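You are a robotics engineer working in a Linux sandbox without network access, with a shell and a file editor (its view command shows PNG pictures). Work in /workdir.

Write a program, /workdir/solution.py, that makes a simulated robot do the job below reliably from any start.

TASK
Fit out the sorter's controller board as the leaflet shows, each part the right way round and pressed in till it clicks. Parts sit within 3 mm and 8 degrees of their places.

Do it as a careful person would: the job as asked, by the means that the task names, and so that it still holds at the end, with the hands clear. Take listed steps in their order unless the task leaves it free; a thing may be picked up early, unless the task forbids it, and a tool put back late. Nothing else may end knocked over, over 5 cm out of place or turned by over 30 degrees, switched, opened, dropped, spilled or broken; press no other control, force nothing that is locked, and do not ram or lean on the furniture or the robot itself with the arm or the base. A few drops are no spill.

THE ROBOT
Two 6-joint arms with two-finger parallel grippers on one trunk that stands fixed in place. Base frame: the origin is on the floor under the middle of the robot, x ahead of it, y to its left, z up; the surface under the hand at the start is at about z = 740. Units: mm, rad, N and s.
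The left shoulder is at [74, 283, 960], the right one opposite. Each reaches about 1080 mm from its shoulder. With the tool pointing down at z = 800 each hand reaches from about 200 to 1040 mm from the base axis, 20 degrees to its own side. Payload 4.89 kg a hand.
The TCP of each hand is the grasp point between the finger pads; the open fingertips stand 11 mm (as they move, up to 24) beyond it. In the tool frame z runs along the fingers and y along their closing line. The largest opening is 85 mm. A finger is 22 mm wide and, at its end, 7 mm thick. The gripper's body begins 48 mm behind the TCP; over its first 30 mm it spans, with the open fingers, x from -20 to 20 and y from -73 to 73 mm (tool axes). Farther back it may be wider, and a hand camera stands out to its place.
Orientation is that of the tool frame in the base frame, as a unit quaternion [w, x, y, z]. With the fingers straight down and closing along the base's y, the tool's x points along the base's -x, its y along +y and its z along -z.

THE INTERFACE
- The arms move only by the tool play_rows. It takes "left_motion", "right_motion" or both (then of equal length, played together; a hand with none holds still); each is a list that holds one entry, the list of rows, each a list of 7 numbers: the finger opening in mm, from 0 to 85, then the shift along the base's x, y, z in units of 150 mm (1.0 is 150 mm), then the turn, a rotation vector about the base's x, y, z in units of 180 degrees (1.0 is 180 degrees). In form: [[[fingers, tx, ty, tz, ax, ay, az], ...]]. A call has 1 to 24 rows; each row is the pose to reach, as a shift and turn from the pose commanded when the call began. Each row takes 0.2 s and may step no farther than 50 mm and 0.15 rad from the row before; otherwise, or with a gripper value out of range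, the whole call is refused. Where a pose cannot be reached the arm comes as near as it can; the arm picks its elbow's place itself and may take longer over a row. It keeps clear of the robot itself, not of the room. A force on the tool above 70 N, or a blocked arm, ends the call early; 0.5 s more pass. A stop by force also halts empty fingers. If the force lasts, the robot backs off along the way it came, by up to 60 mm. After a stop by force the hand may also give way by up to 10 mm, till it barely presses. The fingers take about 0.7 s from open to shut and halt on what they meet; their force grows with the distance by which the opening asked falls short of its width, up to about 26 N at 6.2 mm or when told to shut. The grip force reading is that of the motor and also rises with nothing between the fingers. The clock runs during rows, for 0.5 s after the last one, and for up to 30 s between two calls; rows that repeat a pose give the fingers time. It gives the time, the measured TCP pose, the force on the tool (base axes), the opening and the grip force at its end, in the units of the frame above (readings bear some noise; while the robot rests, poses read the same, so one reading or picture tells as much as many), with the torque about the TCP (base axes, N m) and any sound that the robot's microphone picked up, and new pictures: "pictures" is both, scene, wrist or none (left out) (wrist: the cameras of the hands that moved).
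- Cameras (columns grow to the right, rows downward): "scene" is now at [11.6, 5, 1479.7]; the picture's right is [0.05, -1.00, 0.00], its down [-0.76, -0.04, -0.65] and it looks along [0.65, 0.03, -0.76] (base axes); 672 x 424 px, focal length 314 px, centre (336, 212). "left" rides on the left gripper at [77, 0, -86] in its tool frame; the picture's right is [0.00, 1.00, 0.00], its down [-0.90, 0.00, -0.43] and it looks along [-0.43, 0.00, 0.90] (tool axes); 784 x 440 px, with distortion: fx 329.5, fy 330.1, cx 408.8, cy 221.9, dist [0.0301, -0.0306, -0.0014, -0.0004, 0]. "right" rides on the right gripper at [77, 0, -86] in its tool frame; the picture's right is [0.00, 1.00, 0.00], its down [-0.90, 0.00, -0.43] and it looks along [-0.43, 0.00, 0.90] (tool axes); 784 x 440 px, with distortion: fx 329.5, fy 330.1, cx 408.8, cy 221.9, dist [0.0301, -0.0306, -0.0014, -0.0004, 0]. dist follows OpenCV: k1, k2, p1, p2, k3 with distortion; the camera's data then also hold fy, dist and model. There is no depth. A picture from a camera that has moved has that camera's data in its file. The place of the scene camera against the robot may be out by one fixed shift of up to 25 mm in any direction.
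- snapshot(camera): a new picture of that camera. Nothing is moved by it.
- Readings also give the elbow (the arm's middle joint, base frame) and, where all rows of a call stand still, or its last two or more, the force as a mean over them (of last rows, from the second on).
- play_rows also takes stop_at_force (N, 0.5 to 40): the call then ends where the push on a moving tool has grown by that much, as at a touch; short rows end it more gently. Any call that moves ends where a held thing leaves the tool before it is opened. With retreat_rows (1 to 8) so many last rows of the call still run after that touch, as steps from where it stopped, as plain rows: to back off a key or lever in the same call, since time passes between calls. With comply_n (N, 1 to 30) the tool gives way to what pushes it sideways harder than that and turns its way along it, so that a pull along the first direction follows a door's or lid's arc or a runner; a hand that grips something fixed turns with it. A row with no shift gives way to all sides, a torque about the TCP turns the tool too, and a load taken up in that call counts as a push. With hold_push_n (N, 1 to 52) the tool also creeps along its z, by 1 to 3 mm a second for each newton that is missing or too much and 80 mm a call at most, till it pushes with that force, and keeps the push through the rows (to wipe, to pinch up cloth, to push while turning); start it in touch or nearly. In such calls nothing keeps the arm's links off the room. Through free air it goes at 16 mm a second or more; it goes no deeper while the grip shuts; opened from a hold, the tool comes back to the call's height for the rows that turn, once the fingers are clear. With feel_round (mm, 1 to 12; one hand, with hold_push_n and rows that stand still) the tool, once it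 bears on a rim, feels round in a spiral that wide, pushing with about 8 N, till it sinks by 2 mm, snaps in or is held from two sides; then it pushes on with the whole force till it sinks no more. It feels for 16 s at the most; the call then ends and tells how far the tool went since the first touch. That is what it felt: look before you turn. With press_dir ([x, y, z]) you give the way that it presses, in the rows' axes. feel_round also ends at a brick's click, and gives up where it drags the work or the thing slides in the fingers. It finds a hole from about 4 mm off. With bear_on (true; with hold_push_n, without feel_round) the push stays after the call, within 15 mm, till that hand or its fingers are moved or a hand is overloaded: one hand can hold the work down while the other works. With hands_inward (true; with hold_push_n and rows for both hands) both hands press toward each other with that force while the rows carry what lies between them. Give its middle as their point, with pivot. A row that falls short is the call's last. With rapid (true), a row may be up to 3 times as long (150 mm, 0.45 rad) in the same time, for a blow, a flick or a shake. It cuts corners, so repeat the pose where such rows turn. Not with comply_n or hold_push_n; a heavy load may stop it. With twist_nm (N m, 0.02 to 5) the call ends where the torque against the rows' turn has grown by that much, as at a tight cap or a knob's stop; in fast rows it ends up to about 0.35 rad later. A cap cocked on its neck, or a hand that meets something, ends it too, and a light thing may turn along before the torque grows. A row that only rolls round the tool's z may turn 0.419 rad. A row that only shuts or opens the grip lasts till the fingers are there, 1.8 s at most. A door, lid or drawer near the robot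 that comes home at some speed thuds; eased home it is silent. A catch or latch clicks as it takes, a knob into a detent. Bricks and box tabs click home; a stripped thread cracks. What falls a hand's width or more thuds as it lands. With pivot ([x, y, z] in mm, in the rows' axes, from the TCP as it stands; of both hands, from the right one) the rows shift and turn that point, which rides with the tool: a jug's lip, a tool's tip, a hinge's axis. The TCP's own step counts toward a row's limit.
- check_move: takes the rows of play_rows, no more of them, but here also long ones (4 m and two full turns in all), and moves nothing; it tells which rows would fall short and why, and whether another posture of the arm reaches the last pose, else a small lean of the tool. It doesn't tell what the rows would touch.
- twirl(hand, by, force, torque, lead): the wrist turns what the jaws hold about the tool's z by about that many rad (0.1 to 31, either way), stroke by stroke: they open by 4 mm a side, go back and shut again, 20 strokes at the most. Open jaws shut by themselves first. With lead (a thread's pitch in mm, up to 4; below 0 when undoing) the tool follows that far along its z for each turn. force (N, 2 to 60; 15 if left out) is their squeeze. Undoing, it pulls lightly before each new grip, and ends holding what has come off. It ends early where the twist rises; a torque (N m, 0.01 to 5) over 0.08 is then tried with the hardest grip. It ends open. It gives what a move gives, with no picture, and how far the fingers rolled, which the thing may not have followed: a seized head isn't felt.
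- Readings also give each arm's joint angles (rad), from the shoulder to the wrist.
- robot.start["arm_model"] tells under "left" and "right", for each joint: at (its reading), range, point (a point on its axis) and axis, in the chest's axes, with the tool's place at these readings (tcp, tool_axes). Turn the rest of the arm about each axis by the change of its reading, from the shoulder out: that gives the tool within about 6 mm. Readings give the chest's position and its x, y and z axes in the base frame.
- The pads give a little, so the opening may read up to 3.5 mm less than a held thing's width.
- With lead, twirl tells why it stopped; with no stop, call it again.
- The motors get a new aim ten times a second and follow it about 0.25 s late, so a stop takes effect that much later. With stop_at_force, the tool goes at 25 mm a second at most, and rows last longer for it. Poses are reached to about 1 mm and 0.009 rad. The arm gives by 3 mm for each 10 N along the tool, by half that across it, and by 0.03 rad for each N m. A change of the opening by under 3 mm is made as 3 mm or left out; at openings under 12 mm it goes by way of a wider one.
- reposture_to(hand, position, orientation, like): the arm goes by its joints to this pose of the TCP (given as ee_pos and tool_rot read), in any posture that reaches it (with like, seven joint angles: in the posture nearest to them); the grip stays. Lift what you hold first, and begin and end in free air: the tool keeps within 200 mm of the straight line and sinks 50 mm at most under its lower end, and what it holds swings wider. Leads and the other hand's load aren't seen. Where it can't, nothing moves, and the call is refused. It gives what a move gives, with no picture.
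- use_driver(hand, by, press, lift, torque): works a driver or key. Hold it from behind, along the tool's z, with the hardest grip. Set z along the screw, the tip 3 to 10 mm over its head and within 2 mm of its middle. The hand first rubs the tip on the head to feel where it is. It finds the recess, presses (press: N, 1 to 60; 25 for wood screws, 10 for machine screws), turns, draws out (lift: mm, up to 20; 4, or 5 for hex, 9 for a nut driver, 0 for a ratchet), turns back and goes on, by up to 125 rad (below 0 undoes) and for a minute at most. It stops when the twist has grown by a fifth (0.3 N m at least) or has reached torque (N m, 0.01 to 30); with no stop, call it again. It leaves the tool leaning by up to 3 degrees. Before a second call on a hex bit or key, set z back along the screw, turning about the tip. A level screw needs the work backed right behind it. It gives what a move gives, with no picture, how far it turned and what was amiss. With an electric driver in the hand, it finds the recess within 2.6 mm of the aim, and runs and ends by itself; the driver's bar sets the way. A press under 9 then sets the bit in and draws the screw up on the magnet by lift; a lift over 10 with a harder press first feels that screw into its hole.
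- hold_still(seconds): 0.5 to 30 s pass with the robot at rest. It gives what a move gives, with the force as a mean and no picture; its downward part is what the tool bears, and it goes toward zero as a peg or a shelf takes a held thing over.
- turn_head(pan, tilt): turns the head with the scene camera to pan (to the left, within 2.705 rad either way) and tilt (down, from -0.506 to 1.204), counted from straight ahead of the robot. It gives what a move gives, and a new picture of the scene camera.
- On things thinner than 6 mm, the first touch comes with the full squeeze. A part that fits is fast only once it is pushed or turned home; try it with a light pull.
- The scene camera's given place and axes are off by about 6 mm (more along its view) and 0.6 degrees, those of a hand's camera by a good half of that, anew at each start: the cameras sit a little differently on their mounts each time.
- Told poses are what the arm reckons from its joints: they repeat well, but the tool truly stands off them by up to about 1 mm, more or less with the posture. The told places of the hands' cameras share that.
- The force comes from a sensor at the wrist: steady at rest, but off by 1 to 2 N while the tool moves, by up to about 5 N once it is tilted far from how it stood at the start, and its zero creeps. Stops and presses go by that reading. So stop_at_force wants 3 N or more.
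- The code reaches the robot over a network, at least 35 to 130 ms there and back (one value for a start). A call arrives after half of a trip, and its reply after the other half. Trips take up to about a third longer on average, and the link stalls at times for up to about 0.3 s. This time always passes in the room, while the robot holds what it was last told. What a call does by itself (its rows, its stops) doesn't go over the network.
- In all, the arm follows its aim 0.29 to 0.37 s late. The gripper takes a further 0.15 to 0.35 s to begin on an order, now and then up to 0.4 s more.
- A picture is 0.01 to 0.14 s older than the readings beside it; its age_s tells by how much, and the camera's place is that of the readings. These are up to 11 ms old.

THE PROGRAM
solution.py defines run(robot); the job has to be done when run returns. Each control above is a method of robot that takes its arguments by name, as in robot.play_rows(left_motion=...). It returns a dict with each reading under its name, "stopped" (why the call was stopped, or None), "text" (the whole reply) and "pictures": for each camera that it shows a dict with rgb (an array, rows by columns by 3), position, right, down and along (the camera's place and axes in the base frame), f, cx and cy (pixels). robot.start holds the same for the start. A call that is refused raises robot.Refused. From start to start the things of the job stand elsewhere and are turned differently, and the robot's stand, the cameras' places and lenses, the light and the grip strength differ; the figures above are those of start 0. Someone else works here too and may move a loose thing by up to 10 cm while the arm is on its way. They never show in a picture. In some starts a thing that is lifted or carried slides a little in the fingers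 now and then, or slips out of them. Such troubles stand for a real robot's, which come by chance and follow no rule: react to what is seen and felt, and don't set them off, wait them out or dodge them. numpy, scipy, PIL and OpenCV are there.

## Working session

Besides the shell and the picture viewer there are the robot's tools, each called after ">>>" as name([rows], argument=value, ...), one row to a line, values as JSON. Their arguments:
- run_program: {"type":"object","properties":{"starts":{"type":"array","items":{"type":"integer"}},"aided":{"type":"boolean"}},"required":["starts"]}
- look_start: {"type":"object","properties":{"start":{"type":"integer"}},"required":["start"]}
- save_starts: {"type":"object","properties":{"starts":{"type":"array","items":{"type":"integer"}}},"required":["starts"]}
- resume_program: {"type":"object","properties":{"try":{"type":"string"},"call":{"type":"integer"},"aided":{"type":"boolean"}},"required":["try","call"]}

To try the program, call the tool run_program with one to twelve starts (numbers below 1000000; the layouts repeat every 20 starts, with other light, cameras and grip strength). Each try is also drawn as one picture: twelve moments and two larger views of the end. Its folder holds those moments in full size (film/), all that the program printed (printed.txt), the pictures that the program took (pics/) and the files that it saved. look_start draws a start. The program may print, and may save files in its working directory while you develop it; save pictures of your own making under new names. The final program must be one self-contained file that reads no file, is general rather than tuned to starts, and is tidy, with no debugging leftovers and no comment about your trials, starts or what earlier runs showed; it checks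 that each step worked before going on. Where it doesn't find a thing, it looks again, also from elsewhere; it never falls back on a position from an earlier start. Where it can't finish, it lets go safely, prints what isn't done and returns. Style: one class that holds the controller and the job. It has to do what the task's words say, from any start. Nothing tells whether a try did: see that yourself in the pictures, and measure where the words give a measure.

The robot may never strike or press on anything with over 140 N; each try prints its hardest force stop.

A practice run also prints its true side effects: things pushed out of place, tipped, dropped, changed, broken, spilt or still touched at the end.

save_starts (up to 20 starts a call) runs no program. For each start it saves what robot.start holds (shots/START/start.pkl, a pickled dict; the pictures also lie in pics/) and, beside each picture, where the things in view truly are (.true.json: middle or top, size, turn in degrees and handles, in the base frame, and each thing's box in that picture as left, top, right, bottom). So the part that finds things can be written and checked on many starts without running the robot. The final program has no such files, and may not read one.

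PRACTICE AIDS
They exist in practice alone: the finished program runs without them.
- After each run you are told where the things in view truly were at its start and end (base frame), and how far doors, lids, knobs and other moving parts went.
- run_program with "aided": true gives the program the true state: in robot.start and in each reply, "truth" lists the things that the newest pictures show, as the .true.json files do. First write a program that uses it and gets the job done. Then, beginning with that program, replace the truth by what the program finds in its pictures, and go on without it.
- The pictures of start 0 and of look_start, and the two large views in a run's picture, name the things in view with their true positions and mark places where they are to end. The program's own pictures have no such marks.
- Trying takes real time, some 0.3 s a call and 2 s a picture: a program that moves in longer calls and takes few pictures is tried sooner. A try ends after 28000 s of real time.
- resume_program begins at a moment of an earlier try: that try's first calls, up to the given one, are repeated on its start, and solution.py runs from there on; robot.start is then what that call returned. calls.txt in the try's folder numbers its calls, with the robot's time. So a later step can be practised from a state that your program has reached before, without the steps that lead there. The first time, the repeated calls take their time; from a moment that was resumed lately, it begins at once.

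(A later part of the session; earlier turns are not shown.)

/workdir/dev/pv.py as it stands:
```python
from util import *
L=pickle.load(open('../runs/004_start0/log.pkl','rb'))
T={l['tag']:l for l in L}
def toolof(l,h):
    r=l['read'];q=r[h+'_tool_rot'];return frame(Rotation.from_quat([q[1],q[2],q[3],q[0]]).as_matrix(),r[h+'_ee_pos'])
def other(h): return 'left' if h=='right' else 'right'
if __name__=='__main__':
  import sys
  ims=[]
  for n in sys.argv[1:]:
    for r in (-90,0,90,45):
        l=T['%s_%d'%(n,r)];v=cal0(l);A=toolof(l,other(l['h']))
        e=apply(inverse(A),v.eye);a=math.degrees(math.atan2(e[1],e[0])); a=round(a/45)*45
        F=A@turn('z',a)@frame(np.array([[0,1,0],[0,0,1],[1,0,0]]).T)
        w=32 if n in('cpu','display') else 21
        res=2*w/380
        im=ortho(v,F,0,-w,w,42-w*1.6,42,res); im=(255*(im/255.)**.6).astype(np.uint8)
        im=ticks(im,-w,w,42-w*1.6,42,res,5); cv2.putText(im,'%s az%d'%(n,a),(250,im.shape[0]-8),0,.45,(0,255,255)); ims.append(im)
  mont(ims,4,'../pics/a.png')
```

View /workdir/pics/a.png

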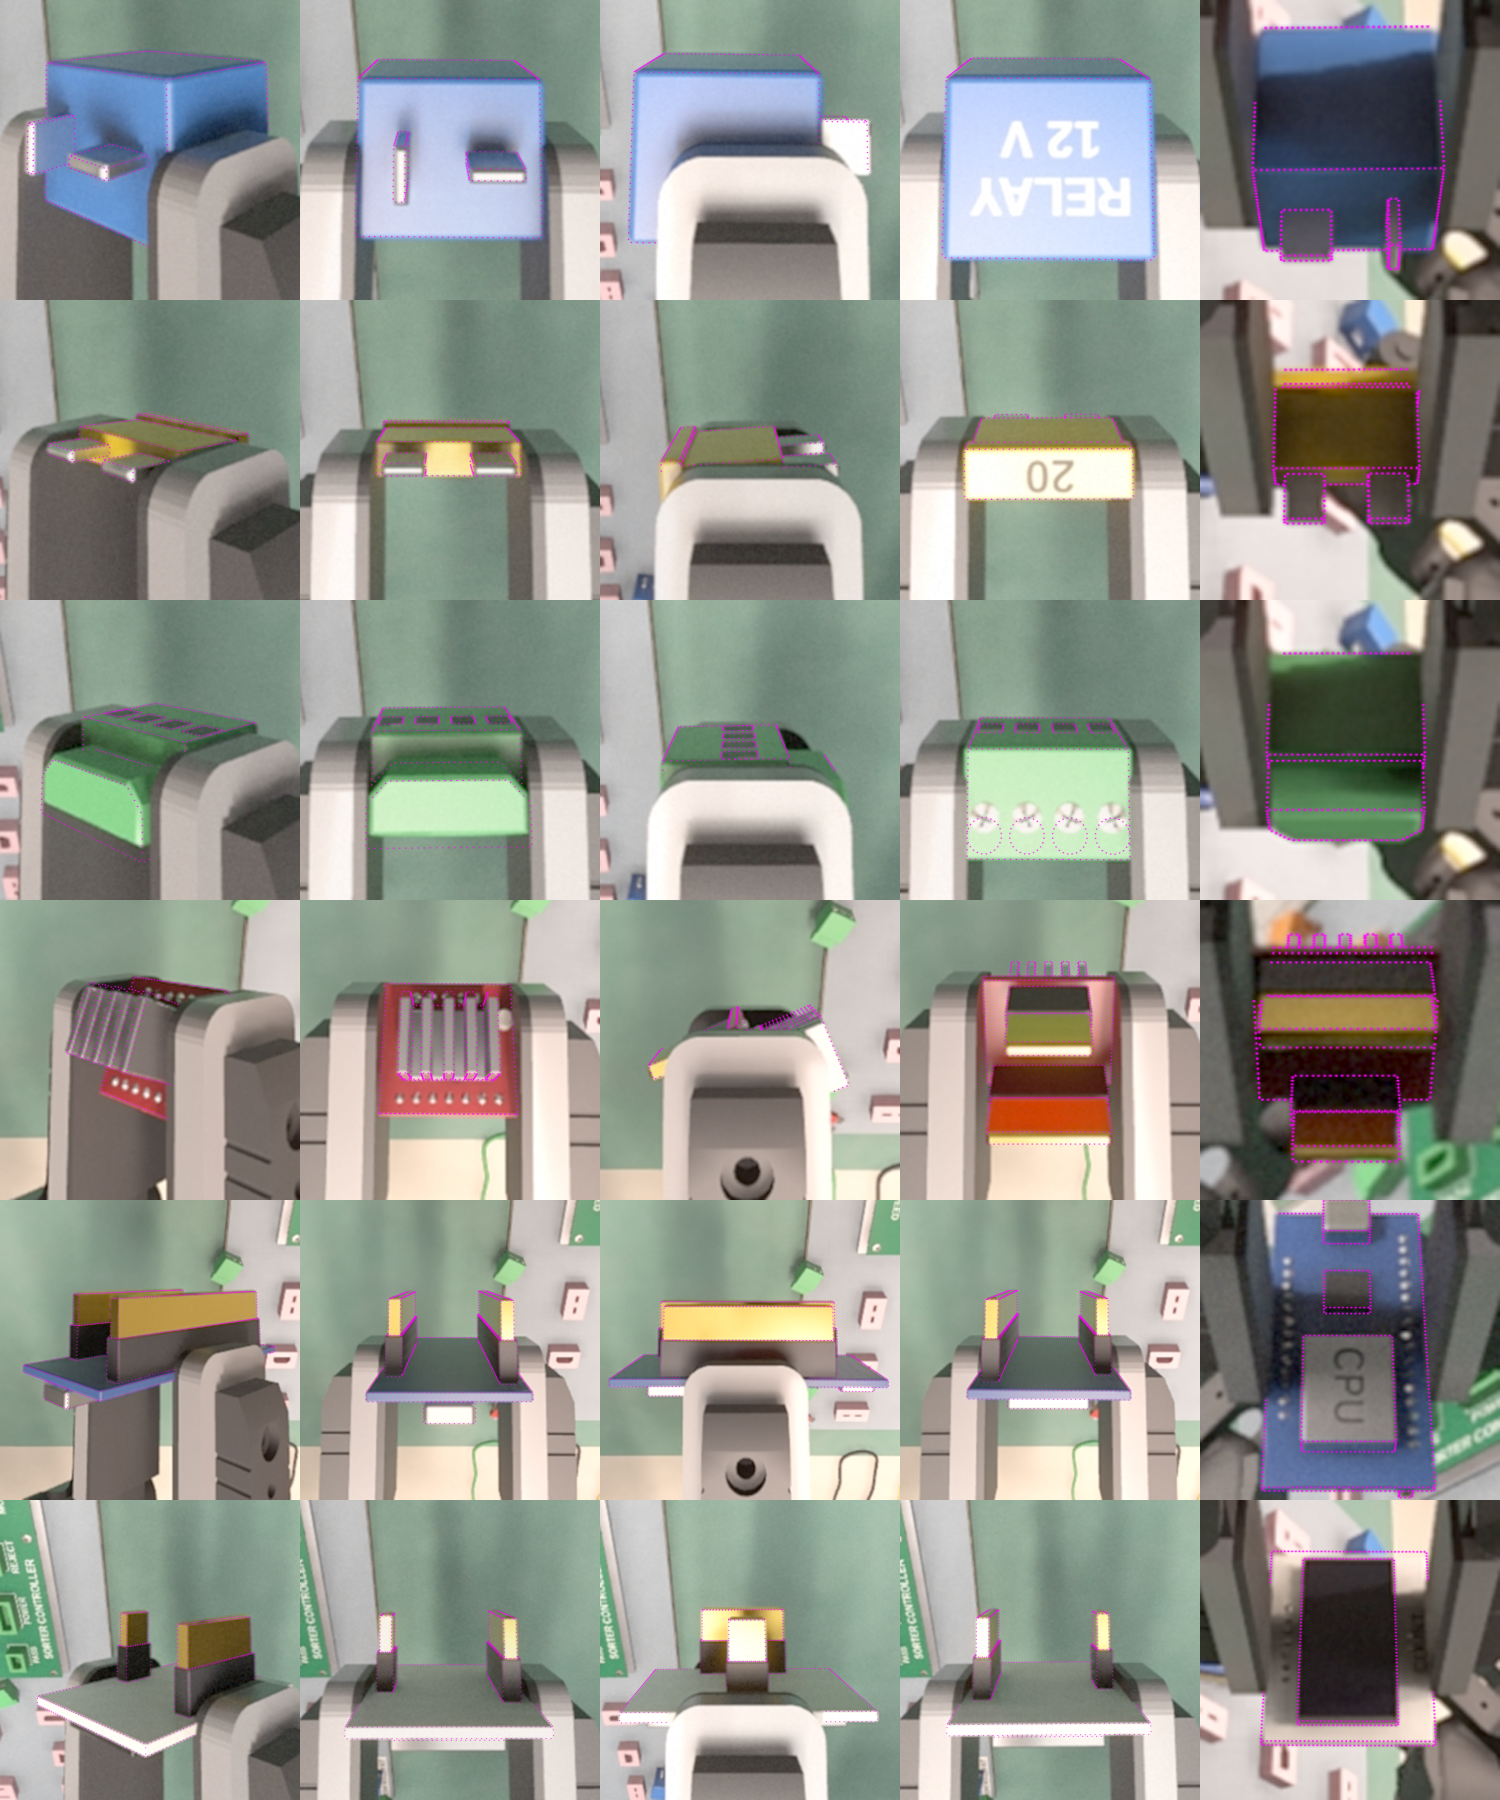

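```bash
cd /workdir; ls; ls dev; cat dev/geo.py
```

```text
dev
pics
runs
shots
solution.py
start0
tab.py
ba0.py
ba1.pkl
ba1.py
base.py
board_p.pkl
board_p2.pkl
board_p3.pkl
board_views.pkl
cam.py
ex1.py
ex2.py
fitboard.py
fitboard2.py
fitboard3.py
fitboard4.py
fitparts.py
geo.py
he.py
mont.py
or1.py
or2.py
pv.py
util.py
import math

import cv2
import numpy as np
from scipy.spatial.transform import Rotation


# ---------------------------------------------------------------- rigid poses

def frame(rot=None, at=(0, 0, 0)):
    """A 4 x 4 pose."""
    pose = np.eye(4)
    if rot is not None:
        pose[:3, :3] = rot
    pose[:3, 3] = at
    return pose


def shift(x, y, z):
    return frame(None, (x, y, z))


def turn(axis, degrees):
    return frame(Rotation.from_euler(axis, degrees, degrees=True).as_matrix())


def inverse(pose):
    return frame(pose[:3, :3].T, -pose[:3, :3].T @ pose[:3, 3])


def apply(pose, points):
    return np.asarray(points, float) @ pose[:3, :3].T + pose[:3, 3]


def nudge(step):
    """The pose for a small step: three shifts, then a rotation vector."""
    return frame(Rotation.from_rotvec(step[3:]).as_matrix(), step[:3])


def step_of(pose):
    return np.r_[pose[:3, 3], Rotation.from_matrix(pose[:3, :3]).as_rotvec()]


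def unit(v):
    return v / (np.linalg.norm(v, axis=-1, keepdims=True) + 1e-12)


# ---------------------------------------------------------------- solids

def prism(outline, z0, z1, colour):
    return np.array(outline, float), z0, z1, colour


def box(x, y, dx, dy, z0, z1, colour):
    signs = ((-1, -1), (1, -1), (1, 1), (-1, 1))
    return prism([(x + a * dx / 2, y + b * dy / 2) for a, b in signs], z0, z1, colour)


def rod(x, y, diameter, z0, z1, colour, sides=24):
    a = np.arange(sides) * 2 * math.pi / sides
    return prism(np.c_[x + diameter / 2 * np.cos(a), y + diameter / 2 * np.sin(a)], z0, z1, colour)


def keyed(x, y, dx, dy, cut, z0, z1, colour):
    """A box whose two front corners are cut off."""
    a, b = dx / 2, dy / 2
    outline = [(-a, cut - b), (cut - a, -b), (a - cut, -b), (a, cut - b), (a, b), (-a, b)]
    return prism(np.add(outline, (x, y)), z0, z1, colour)


class Shape:
    """A union of upright convex prisms, with points sampled along its edges."""

    def __init__(self, solids, pitch=1.0):
        self.solids = solids
        normals, offsets, self.first, self.colours, ends, faces, smooth = [], [], [], [], [], [], []
        for outline, z0, z1, colour in solids:
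            n, base = len(outline), len(normals)
            self.first.append(base)
            self.colours += [colour] * (n + 2)
            low, high = np.c_[outline, np.full(n, z0)], np.c_[outline, np.full(n, z1)]
            for i in range(n):
                j = (i + 1) % n
                side = unit(np.cross(low[j] - low[i], (0, 0, 1.0)))
                normals.append(side)
                offsets.append(side @ low[i])
                ends += [(high[i], high[j]), (low[i], low[j]), (low[j], high[j])]
                faces += [(base + i, base + n + 1), (base + i, base + n), (base + i, base + j)]
                smooth += [False, False, n > 8]
            normals += [(0, 0, -1.0), (0, 0, 1.0)]
            offsets += [-z0, z1]
        self.normals, self.offsets, self.ends = np.array(normals), np.array(offsets), np.array(ends)
        self.corners = np.unique(self.ends.reshape(-1, 3), axis=0)
        self.low, self.high = self.corners.min(0), self.corners.max(0)
        self.middle = (self.low + self.high) / 2
        span = self.ends[:, 1] - self.ends[:, 0]
        length = np.linalg.norm(span, axis=1)
        count = np.where(length < 0.3, 0, np.maximum(1, np.round(length / pitch))).astype(int)
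        edge = np.repeat(np.arange(len(count)), count)
        along = np.concatenate([(np.arange(n) + 0.5) / n for n in count if n])
        points = self.ends[edge, 0] + along[:, None] * span[edge]
        sides = self.normals[np.array(faces)[edge]]
        keep = (self.distance(points + 0.04 * sides[:, 0] - 0.1 * sides[:, 1]) > 0) \
            | (self.distance(points + 0.04 * sides[:, 1] - 0.1 * sides[:, 0]) > 0)
        self.edge, self.along = edge[keep], along[keep]
        self.points, self.sides = points[keep], sides[keep]
        self.tangents = unit(span[self.edge])
        self.lengths = (length / np.maximum(count, 1))[self.edge]
        self.smooth = np.array(smooth)[self.edge]

    def distance(self, points):
        """About how far points lie outside the shape; negative inside."""
        heights = points @ self.normals.T - self.offsets
        return np.maximum.reduceat(heights, self.first, axis=1).min(1)

    def cast(self, starts, ends):
        """How far (0 to 1) along each segment the shape is met, inf if not, and on which face."""
        a = (np.atleast_2d(starts) @ self.normals.T - self.offsets).astype(np.float32)
        b = (np.atleast_2d(ends) @ self.normals.T - self.offsets).astype(np.float32)
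        with np.errstate(divide='ignore', invalid='ignore'):
            t = a / (a - b)
        entries = np.where(a > 0, np.where(b > 0, np.float32(2), t), np.float32(0))
        enter = np.maximum.reduceat(entries, self.first, axis=1)
        leave = np.minimum.reduceat(np.where(b > 0, t, np.float32(1)), self.first, axis=1)
        first = np.where(enter < np.minimum(leave, 1), enter, np.inf).min(1)
        return first, entries

    def hides(self, points, eye):
        return np.isfinite(self.cast(points, eye)[0])

    def visible(self, eye):
        """Indices of the edge points that show from eye."""
        facing = np.einsum('nkj,nj->nk', self.sides, unit(eye - self.points)) > 0.02
        index = np.flatnonzero(np.where(self.smooth, facing[:, 0] != facing[:, 1], facing.any(1)))
        lift = np.where(facing[index, :, None], 0.06, -0.03) * self.sides[index]
        return index[~self.hides(self.points[index] + lift.sum(1), eye)]


# ---------------------------------------------------------------- pictures

class View:
    """A picture with its lens and the camera's pose (right, down, along)."""

    def __init__(self, picture):
        self.rgb = np.ascontiguousarray(picture['rgb'], np.uint8)
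        u, _, v = np.linalg.svd(np.array([picture[k] for k in ('right', 'down', 'along')]).T)
        self.pose = frame(u @ v, picture['position'])
        self.focal = np.array([picture['f'], picture.get('fy', picture['f'])])
        self.centre = np.array([picture['cx'], picture['cy']]) - 0.5
        self.lens = np.array(picture.get('dist', np.zeros(5)), float)
        self.size = np.array(self.rgb.shape[1::-1])
        self.blockers = []
        smooth = cv2.GaussianBlur(self.rgb.astype(np.float32), (0, 0), 0.7)
        self.slopes = [cv2.Scharr(smooth, cv2.CV_32F, 1 - k, k) / 32 for k in (0, 1)]

    @property
    def eye(self):
        return self.pose[:3, 3]

    def pixels(self, local):
        """Pixels of points given in the camera's axes."""
        depth = np.maximum(local[..., 2], 1.0)
        x, y = local[..., 0] / depth, local[..., 1] / depth
        r = np.minimum(x * x + y * y, 2.4)
        k1, k2, p1, p2, k3 = self.lens.astype(local.dtype)
        gain = 1 + r * (k1 + r * (k2 + r * k3))
        u = x * gain + 2 * p1 * x * y + p2 * (r + 2 * x * x)
        v = y * gain + 2 * p2 * x * y + p1 * (r + 2 * y * y)
        return (np.stack([u, v], -1) * self.focal + self.centre).astype(local.dtype)

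    def project(self, points):
        return self.pixels((np.asarray(points, float) - self.eye) @ self.pose[:3, :3])

    def inside(self, uv, margin=3):
        return ((uv > margin) & (uv < self.size - 1 - margin)).all(-1)

    def clear(self, points):
        """Which points no known thing hides."""
        free = np.ones(len(points), bool)
        for shape, pose in self.blockers:
            back = inverse(pose)
            free &= ~shape.hides(apply(back, points), apply(back, self.eye))
        return free

    def find_edges(self, points, tangents, reach):
        """Search across each model edge point for the picture's edge.

        Gives the normals, the signed distances along them in pixels, and weights."""
        uv = self.project(points)
        ahead = self.project(points + 0.1 * tangents) - uv
        normal = unit(ahead[:, ::-1] * (1, -1))
        offsets = np.arange(-reach - 0.5, reach + 0.6, 0.5)
        grid = (uv[:, None] + offsets[None, :, None] * normal[:, None]).astype(np.float32)
        gx, gy = (cv2.remap(g, grid, None, cv2.INTER_LINEAR) for g in self.slopes)
        nx, ny = normal[:, 0, None, None], normal[:, 1, None, None]
        across = np.linalg.norm(gx * nx + gy * ny, axis=2)
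        power = np.maximum(across - 0.7 * np.linalg.norm(gy * nx - gx * ny, axis=2), 0)
        left, mid, right = across[:, :-2], across[:, 1:-1], across[:, 2:]
        merit = np.where((mid >= left) & (mid > right), power[:, 1:-1], 0)
        merit = merit / (merit + 12) * np.exp(-0.5 * (offsets[1:-1] / (0.6 * reach)) ** 2)
        rows, best = np.arange(len(uv)), merit.argmax(1)
        left, mid, right = left[rows, best], mid[rows, best], right[rows, best]
        fine = 0.25 * (left - right) / np.minimum(left - 2 * mid + right, -1e-3)
        strength = np.where(merit[rows, best] > 0, power[rows, best + 1], 0)
        weight = np.clip((strength - 2) / 8, 0, 1) * self.inside(uv, reach + 2)
        return normal, offsets[best + 1] + np.clip(fine, -0.5, 0.5), weight

    def leverage(self, points, normal):
        """Pixels moved along normal for each millimetre that points move in x, y and z."""
        local = (points - self.eye) @ self.pose[:3, :3]
        uv = self.pixels(local)
        moved = [((self.pixels(local + 0.01 * axis) - uv) * normal).sum(1) for axis in self.pose[:3, :3]]
        return np.stack(moved, 1) / 0.01
```

```bash
cd /workdir; cat dev/util.py; cat dev/base.py; cat dev/ex2.py; cat dev/fitparts.py; cat tab.py
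```

```text
from geo import *
from mont import *
NOM=frame(np.array([[0,1,0],[-0.9025,0,-0.4307],[-0.4307,0,0.9025]]).T,(77,0,-86))
NOM[:3,:3]=Rotation.from_matrix(NOM[:3,:3]).as_matrix()
def mkview(l):
    v=View(l['pic']); v.h=l['h']; v.told=v.pose.copy()
    v.tool=frame(v.pose[:3,:3]@NOM[:3,:3].T,l['pose'][0]); v.pose=v.tool@NOM; v.l=l
    return v
def overlay(v,items,scale=3,crop=None,margin=12,gamma=1):
    P=[]
    for sh,T in items:
        i=sh.visible(apply(inverse(T),v.eye)); p=apply(T,sh.points[i]); p=p[v.clear(p)]; P.append(v.project(p))
    P=np.vstack(P)
    if crop is None:
        lo=np.maximum(P.min(0)-margin,0).astype(int);hi=np.minimum(P.max(0)+margin,v.size).astype(int)
    elif np.isscalar(crop):
        c=(P.min(0)+P.max(0))/2; lo=np.clip(c-crop/2,0,v.size-crop).astype(int); hi=lo+crop
    else: lo,hi=np.array(crop[:2]),np.array(crop[2:])
    im=cv2.resize(v.rgb[lo[1]:hi[1],lo[0]:hi[0]],None,fx=scale,fy=scale,interpolation=cv2.INTER_CUBIC)
    if gamma!=1: im=(255*(im/255.)**gamma).astype(np.uint8)
    for u in (P-lo+0.5)*scale-0.5:
        cv2.circle(im,(int(u[0]*16),int(u[1]*16)),10,(255,0,255),-1,cv2.LINE_AA,4)
    return np.ascontiguousarray(im[::-1,::-1])
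def generic_fit(build,P,obs,reaches,pitch=1.5,verbose=True,sig=None):
    """P: dict name->[value,prior mean,sigma]. build(p)->solids; obs(p)->list of (view,campose,objpose); edges fit"""
    names=list(P); x=np.array([P[n][0] for n in names],float); x0=x.copy(); sg=np.array([P[n][1] for n in names],float)
    for reach in reaches:
        p=dict(zip(names,x)); sh=Shape(build(p),pitch); O=obs(p); M=[]
        for v,C,T in O:
            v.pose=C; i=sh.visible(apply(inverse(T),v.eye)); w=apply(T,sh.points[i]); k=v.clear(w); i=i[k]; w=w[k]
            n,d,wt=v.find_edges(w,sh.tangents[i]@T[:3,:3].T,reach); k=wt>0
            M.append((i[k],n[k],(v.project(w[k])*n[k]).sum(1)+d[k],wt[k]))
        def res(x,ends=None):
            p=dict(zip(names,x)); E=edges_of(build(p))
            pts=E[sh.edge,0]+sh.along[:,None]*(E[sh.edge,1]-E[sh.edge,0]); out=[]
            for (v,C,T),(i,n,t,w) in zip(obs(p),M):
                out.append((v.pixels(apply(inverse(C)@T,pts[i]))*n).sum(1)-t)
            return np.concatenate(out)
        r=res(x); W=np.concatenate([m[3] for m in M])
        J=np.stack([(res(x+np.eye(len(x))[k]*min(1e-3,sg[k]*1e-2))-r)/min(1e-3,sg[k]*1e-2) for k in range(len(x))],1)
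        dx=np.zeros(len(x))
        for it in range(6):
            rr=r+J@dx; w=W/(1+(rr/(0.25*reach))**2)**2*0.5
            H=(J.T*w)@J+np.diag(1/sg**2); dx=-np.linalg.solve(H,(J.T*w)@r+(x-x0)/sg**2)
        x=x+dx
        if verbose: print('reach',reach,'n',len(r),'med',np.round(np.median(np.abs(r+J@dx)),3))
    p=dict(zip(names,x))
    for v,C,T in obs(p): v.pose=C
    return p,dict(zip(names,np.sqrt(np.diag(np.linalg.inv(H)))))
def edges_of(solids):
    out=[]
    for o,z0,z1,_ in solids:
        n=len(o); low=np.c_[o,np.full(n,z0)]; high=np.c_[o,np.full(n,z1)]; l2=np.roll(low,-1,0); h2=np.roll(high,-1,0)
        out.append(np.stack([np.stack([high,h2],1),np.stack([low,l2],1),np.stack([l2,h2],1)],1).reshape(-1,2,3))
    return np.concatenate(out)
def six(P,name,ts,rs,init=np.zeros(6)):
    for k in range(6): P[f'{name}{k}']=[init[k],ts if k<3 else rs]
def get6(p,name): return nudge(np.array([p[f'{name}{k}'] for k in range(6)]))
def gripper_shape(w):
    tip=-33.2+math.sqrt(57.5**2-(w/2-5.5)**2); S=[]
    for s in(-1,1):
        S+=[box(0,s*(w/2+3.5),22,7,tip-38,tip,'finger'),box(0,s*(w/2+9),16,12,tip-45,tip-9,'finger'),box(0,s*(w/2+16),36,40,tip-80,tip-38,'finger')]
    return Shape(S,50)
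M0={'left':nudge(np.array([-0.1462,0.072,-8.0744,0.0021,0.002,0.0003])),'right':nudge(np.array([1.6137,2.0347,3.5602,-0.0038,0.0021,0.0003]))}
def cal0(l):
    v=mkview(l); v.pose=v.tool@NOM@M0[v.h]; return v
def ortho(v,B,z,x0,x1,y0,y1,res):
    X,Y=np.meshgrid(np.arange(x0,x1,res),np.arange(y1,y0,-res)); P=apply(B,np.stack([X,Y,0*X+z],-1))
    uv=v.project(P).astype(np.float32); im=cv2.remap(v.rgb,uv,None,cv2.INTER_CUBIC)
    q=(P-v.eye)@v.pose[:3,:3]; im[np.hypot(q[...,0],q[...,1])>1.5*q[...,2]]=0
    return im
def ticks(im,x0,x1,y0,y1,res,st=20):
    for v in range(int(np.ceil(x0/st))*st,int(x1),st):
        u=int((v-x0)/res); cv2.line(im,(u,0),(u,8),(255,255,0)); cv2.putText(im,str(v),(u-14,20),0,.38,(255,255,0))
    for v in range(int(np.ceil(y0/st))*st,int(y1),st):
        u=int((y1-v)/res); cv2.line(im,(0,u),(8,u),(255,255,0)); cv2.putText(im,str(v),(10,u+4),0,.38,(255,255,0))
    return im
import numpy as np, cv2, pickle, os, time
from scipy.spatial.transform import Rotation as Rot
def Rx(a): return Rot.from_rotvec([a,0,0]).as_matrix()
def Ry(a): return Rot.from_rotvec([0,a,0]).as_matrix()
def Rz(a): return Rot.from_rotvec([0,0,a]).as_matrix()
DOWN=np.diag([-1.,1,-1])
class Ex:
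    def __init__(s,robot):
        s.r=robot; s.last=robot.start; s.n=0
        s.cmd={h:s.pose(h) for h in('left','right')}
        s.grip={h:min(85.,s.last[h+'_width']) for h in('left','right')}
        s.log=[]
    def pose(s,h):
        q=s.last[h+'_tool_rot']
        return np.array(s.last[h+'_ee_pos'],float),Rot.from_quat([q[1],q[2],q[3],q[0]]).as_matrix()
    def move(s,h,p,R=None,g=None,step=45,rstep=0.14,hold=0,**kw):
        p0,R0=s.cmd[h]
        if R is None: R=R0
        if g is None: g=s.grip[h]
        p=np.array(p,float)
        rv=Rot.from_matrix(R@R0.T).as_rotvec()
        n=max(1,int(np.ceil(max(np.linalg.norm(p-p0)/step,np.linalg.norm(rv)/rstep))))
        fr=[(i+1)/n for i in range(n)]+[1.]*hold
        f0=0
        while fr:
            ch,fr=fr[:24],fr[24:]
            rows=[[float(g)]+list((p-p0)*(f-f0)/150)+list(rv*(f-f0)/np.pi) for f in ch]
            s.last=s.r.play_rows(**{h+'_motion':[rows]},**kw); f0=ch[-1]
            if s.last['stopped']: print('STOP',s.last['stopped']); break
        s.grip[h]=g
        s.cmd[h]=(p,R) if not s.last['stopped'] else s.pose(h)
        return s.last
    def snap(s,h,tag=''):
        r=s.r.snapshot(camera=h)
        pic=r['pictures'][h]
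        s.log.append(dict(h=h,tag=tag,pic=pic,pose=s.pose(h) if h!='scene' else None,read={k:v for k,v in s.last.items() if k not in('pictures','text')},truth=r.get('truth')))
        return pic
    def save(s,name='log.pkl'):
        pickle.dump(s.log,open(name,'wb'))
CAM=np.array([77.,0,-86]); TILT=np.arcsin(0.431)
def look(target,dist,yaw=0,pitch=0):
    """camera axis pitched from vertical toward +x(yaw)"""
    R=Rz(yaw)@Ry(-(pitch-TILT))@DOWN
    along=R@np.array([-np.sin(TILT),0,np.cos(TILT)])
    c=np.array(target)-dist*along
    return c-R@CAM,R
def both(s,goals,step=45,rstep=0.14,hold=0,**kw):
    n=1;D={}
    for h,(p,R) in goals.items():
        p0,R0=s.cmd[h]; rv=Rot.from_matrix(R@R0.T).as_rotvec(); D[h]=(np.array(p)-p0,rv)
        n=max(n,int(np.ceil(max(np.linalg.norm(D[h][0])/step,np.linalg.norm(rv)/rstep))))
    fr=[(i+1)/n for i in range(n)]+[1.]*hold; f0=0
    while fr:
        ch,fr=fr[:24],fr[24:]
        a={h+'_motion':[[[float(s.grip[h])]+list(dp*(f-f0)/150)+list(rv*(f-f0)/np.pi) for f in ch]] for h,(dp,rv) in D.items()}
        s.last=s.r.play_rows(**a,**kw); f0=ch[-1]
        if s.last['stopped']: print('STOP',s.last['stopped']); break
    for h,(p,R) in goals.items(): s.cmd[h]=(np.array(p,float),R) if not s.last['stopped'] else s.pose(h)
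Ex.both=both
def yawof(R): return np.arctan2(-R[1,0],-R[0,0])
def turn_to(s,h,p,yaw,**kw):
    y0=yawof(s.cmd[h][1]); p0=s.cmd[h][0]
    if abs(yaw-y0)>2.5: s.move(h,(p0+np.array(p))/2,Rz((yaw+y0)/2)@DOWN)
    s.move(h,p,Rz(yaw)@DOWN,**kw)
Ex.turn_to=turn_to
def brief(r,h): return {k[len(h)+1:]:v for k,v in r.items() if k.startswith(h) and k[len(h)+1:] in('ee_pos','ft_force','width','grip_force','torque','mean force')}
def run(robot):
    e=Ex(robot); d=np.radians; t0=time.time()
    home={'left':[480,330,950],'right':[480,-300,950]}
    e.both({h:(home[h],DOWN) for h in home})
    # touch test
    for h,y in(('left',200),('right',-100)):
        for g in (0,30):
            e.move(h,[420,y,772],g=g,hold=3); print('pre',brief(e.last,h))
            e.move(h,[420,y,755],step=1,stop_at_force=4); print('touch',g,brief(e.last,h))
            print(e.last['text'] if g==0 and h=='left' else '')
            r=robot.hold_still(seconds=0.5); e.last=r; print('rest',brief(r,h))
            e.move(h,[420,y,800])
        e.move(h,home[h],g=85)
    print('t',time.time()-t0)
    for h in('left','right'):
        for tgt,dist,yaw,pitch in [([645,60,760],260,0,25),([645,110,760],170,-80,35),([645,10,760],170,80,35),([645,60,760],200,40,10),([645,60,760],200,-40,50),([645,110,760],150,0,45),([645,0,760],150,0,45),([640,60,760],170,0,-10)]:
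            p,R=look(tgt,dist,d(yaw),d(pitch))
            e.move(h,p,R,hold=2); e.snap(h,'board'); print(h,np.round(p,1),e.last[h+'_ee_pos'])
        e.move(h,home[h],DOWN)
    print('t',time.time()-t0)
    e.save()
    parts=[('left','relay',547,346,166-180,749.5,40),('left','fuse',780,142,133-180,749,34),('left','display',655,265,0,761,45),('left','plugm',621,218,22,749.5,30),
           ('right','driver',697,-221,95,749.5,38),('right','cpu',617,-131,20,759.5,38),('right','plugl',530,-216,64,749.5,38),('right','buzzer',743,-97,50,760,30),('right','knob',769,-138,0,756,34)]
    for h,name,x,y,cl,tip,g in parts:
        o='right' if h=='left' else 'left'; sg=1 if h=='left' else -1
        yaw=d((cl-90+90)%180-90)
        e.turn_to(h,[x,y,860],yaw,g=g,hold=1); e.snap(h,name+'_above')
        e.move(h,[x,y,800]); e.move(h,[x,y,tip+24.3],step=5,stop_at_force=6)
        e.move(h,e.cmd[h][0],g=0,hold=3); print(name,'grip',brief(e.last,h))
        e.move(h,[x,y,880]); print('lift',brief(e.last,h))
        C=np.array([480,0,930.])
        RA=Rx(-sg*d(55))@DOWN
        RB=Rx(sg*d(55))@Rz(-sg*d(90))@DOWN
        pB=C-RB@np.array([66,0,-5.])
        e.move(h,C-RA@np.array([0,0,22.])+[0,sg*60,30],RA)
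        e.move(o,pB+[0,-sg*60,0],RB)
        e.both({h:(C-RA@np.array([0,0,22.]),RA),o:(pB,RB)},hold=1)
        e.snap(h,name+'_own')
        for roll in(-135,-90,-45,0,45,90,135):
            e.move(h,e.cmd[h][0],RA@Rz(d(roll)),rstep=0.4,hold=1); e.snap(o,name+'_%d'%roll)
        e.move(h,e.cmd[h][0],RA,rstep=0.4)
        e.move(o,home[o],DOWN)
        e.move(h,[x,y,880],Rz(yaw)@DOWN)
        e.move(h,[x,y,800]); e.move(h,[x,y,tip+24.6],step=5,stop_at_force=6)
        e.move(h,e.cmd[h][0],g=g,hold=3); e.move(h,[x,y,880]); e.turn_to(h,home[h],0,g=85)
        e.save(); print('t',time.time()-t0)
from pv import *
import sys
def relay(p): return [box(0,0,p['w'],p['d'],0,p['h'],'c'),box(p['x1'],0,p['t'],p['w1'],-p['L'],0,'m'),box(p['x2'],0,p['w2'],p['t'],-p['L'],0,'m')]
def fuse(p): return [box(0,0,p['w'],p['d'],0,p['h'],'c'),box(0,0,p['rw'],p['rd'],p['h'],p['h2'],'c')]+[box(s*p['x'],0,p['bw'],p['t'],-p['L'],0,'m') for s in(-1,1)]
def plug(n): return lambda p:[box(0,p['y'],p['w'],p['d'],0,p['h'],'c'),keyed(0,0,p['nw'],p['nd'],p['cut'],-p['L'],0,'c')]+[box((i-(n-1)/2)*p['pitch'],p['y']-p['d']/2+.1,p['hw'],.25,p['z0'],p['z1'],'k') for i in range(n)]+[rod((i-(n-1)/2)*p['pitch'],p['sy'],p['sd'],p['h']-.1,p['h']+.15,'m',12) for i in range(n)]
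def pins(p): return [box(0,p['py'],p['l1'],p['t'],-p['L'],0,'g'),box(0,-p['py'],p['l2'],p['t'],-p['L'],0,'g'),box(0,p['py'],p['l1']+p['e'],p['ht'],0,p['hh'],'k'),box(0,-p['py'],p['l2']+p['e'],p['ht'],0,p['hh'],'k'),box(0,p['cy'],p['w'],p['d'],p['hh'],p['pt'],'c')]
def driver(p): return pins(p)+[box(p['fx']+i*p['fp'],p['fy'],p['fw'],p['fd'],p['bz'],p['top'],'m') for i in range(-2,3)]+[box(p['fx'],p['fy'],4*p['fp']+p['fw'],p['fd'],p['pt'],p['bz'],'m')]
def cpu(p): return pins(p)+[box(p['sx'],0,p['sw'],p['sd'],p['pt'],p['sz'],'m'),box(p['ux'],0,p['uw'],p['ud'],p['pt'],p['uz'],'m'),box(p['kx'],0,p['kw'],p['kw'],p['pt'],p['kz'],'k')]
def display(p): return pins(p)+[box(0,p['sy'],p['sw'],p['sd'],p['pt'],p['sz'],'k')]
def buzzer(p): return [rod(0,0,p['d'],0,p['h'],'k'),rod(0,0,p['pd'],-p['L'],0,'g')]
def knob(p): return [rod(0,0,p['d'],0,p['h'],'w')]
LY=frame(np.array([[0,1,0],[0,0,-1],[-1,0,0]]).T) # pins to +x tool
UP=frame(np.array([[1,0,0],[0,-1,0],[0,0,-1]]).T)
PN=dict(L=7,t=1.8,e=.6,ht=2.8,cy=0)
D=dict(relay=(relay,dict(w=24,d=20,h=23,x1=-6,x2=5,t=1.2,w1=6,w2=6.3,L=7),shift(8,0,22)@LY),
 fuse=(fuse,dict(w=19,d=4.6,h=12.5,h2=15,rw=20,rd=6,x=5.5,bw=5.2,t=1.2,L=7),shift(3.5,0,22.5)@turn('y',-4)@LY),
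 plugm=(plug(4),dict(y=-1,w=20.3,d=13,h=16,nw=18.8,nd=7.6,cut=2.2,L=7,pitch=5.08,hw=3.2,z0=6,z1=10.5,sy=2,sd=3.4),shift(4,0,17)@LY),
 plugl=(plug(5),dict(y=-1,w=25.4,d=13,h=16,nw=23.8,nd=7.6,cut=2.2,L=7,pitch=5.08,hw=3.2,z0=6,z1=10.5,sy=2,sd=3.4),shift(4,0,17)@LY),
 driver=(driver,dict(PN,py=7.5,l1=18,l2=12,hh=7,w=22,d=20,pt=8.6,fx=0,fy=0,fp=3,fw=1.2,fd=11,bz=12,top=21),shift(6,0,12)@turn('y',22)@LY),
 cpu=(cpu,dict(PN,py=10,l1=44,l2=34,hh=7,w=54,d=26,pt=8.6,sx=12,sw=18,sd=15,sz=11,ux=-23,uw=7,ud=8,uz=12,kx=-8,kw=8,kz=9.6),shift(0,0,28)@UP),
 display=(display,dict(PN,py=11,l1=18,l2=6,hh=7,w=40,d=29,pt=8.6,sy=0,sw=34,sd=17,sz=10.6),shift(0,0,28.5)@UP),
 buzzer=(buzzer,dict(d=17.5,h=13,pd=5,L=7),shift(0,0,29)@UP),
 knob=(knob,dict(d=20,h=16),shift(0,0,31.5)@UP))
out=[]
for n in sys.argv[1:]:
    build,init,T0=D[n]
    ls=[T['%s_%s'%(n,r)] for r in(-135,-90,-45,0,45,90,135,'own')]; V=[cal0(l) for l in ls]; hA=ls[-1]['h']
    A=[toolof(l,hA) for l in ls]; A[-1]=V[-1].tool; C=[v.pose.copy() for v in V]
    G=gripper_shape(ls[0]['read'][hA+'_width'])
    for v,a in zip(V,A): v.blockers=[(G,a)]
    sh=Shape(build(init),1.0)
    def score(T0):
        c=0
        for v,a in list(zip(V,A))[::2]:
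            W=a@T0;i=sh.visible(apply(inverse(W),v.eye));w=apply(W,sh.points[i]);k=v.clear(w)
            _,d,wt=v.find_edges(w[k],sh.tangents[i][k]@W[:3,:3].T,3); c+=(wt*np.exp(-d*d/4)-.3).sum()
        return c
    c=max(((score(shift(a,0,b)@T0@turn('z',f)),a,b,f) for a in np.arange(-2.5,2.6,.5) for b in np.arange(-2,2.1,.5) for f in(0,180)))
    T0=shift(c[1],0,c[2])@T0@turn('z',c[3])
    Q={k:[v,.7] for k,v in init.items()}; six(Q,'P',2,0.05); six(Q,'X',1,0.002)
    for i in range(7): six(Q,f'v{i}_',.15,.002)
    def ob(p): return [(v,c,(a@get6(p,f'v{i}_') if i==7 and 0 else a)@T0@get6(p,'P')) if i==7 else (v,c@get6(p,'X')@get6(p,f'v{i}_'),a@T0@get6(p,'P')) for i,(v,c,a) in enumerate(zip(V,C,A))]
    for r in([6,5,4,3],[3,2,2,2]):
        p,s=generic_fit(build,Q,ob,r,pitch=.6,verbose=False)
        for k in p:Q[k][0]=p[k]
    print(n,c,{k:round(float(v),2) for k,v in p.items() if '_' not in k})
    sh=Shape(build(p),.7);O=ob(p)
    for i in(0,1,3,5,7):
        cr=260 if n in('cpu','display') else 190
        if i==7: cr=cr*5//10
        out.append(cv2.resize(overlay(V[i],[(sh,O[i][2])],3,crop=cr,gamma=.6),(300,300),interpolation=cv2.INTER_AREA))
mont(out,5,'../pics/a.png')
import json,glob,collections
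D=collections.defaultdict(list)
for s in range(20):
    seen={}
    for c in ['scene','left','right']:
        for t in json.load(open(f'shots/{s}/pics/000_{c}.true.json'))['things']:
            seen[(t['name'],tuple(t['centre']))]=t
    print(s,len(seen))
    for t in seen.values(): D[t['name']].append((s,t['centre'],t['yaw'],t['tilt'],t['foot_top_z'],t['size'],{k:v for k,v in t.items() if k not in('name','centre','yaw','tilt','foot_top_z','size','box')}))
for n,v in D.items():
    print(n,len(v),v[0][5])
    for x in v: print('   ',x[0],x[1],x[2],x[3],x[4],x[6] or '')
```

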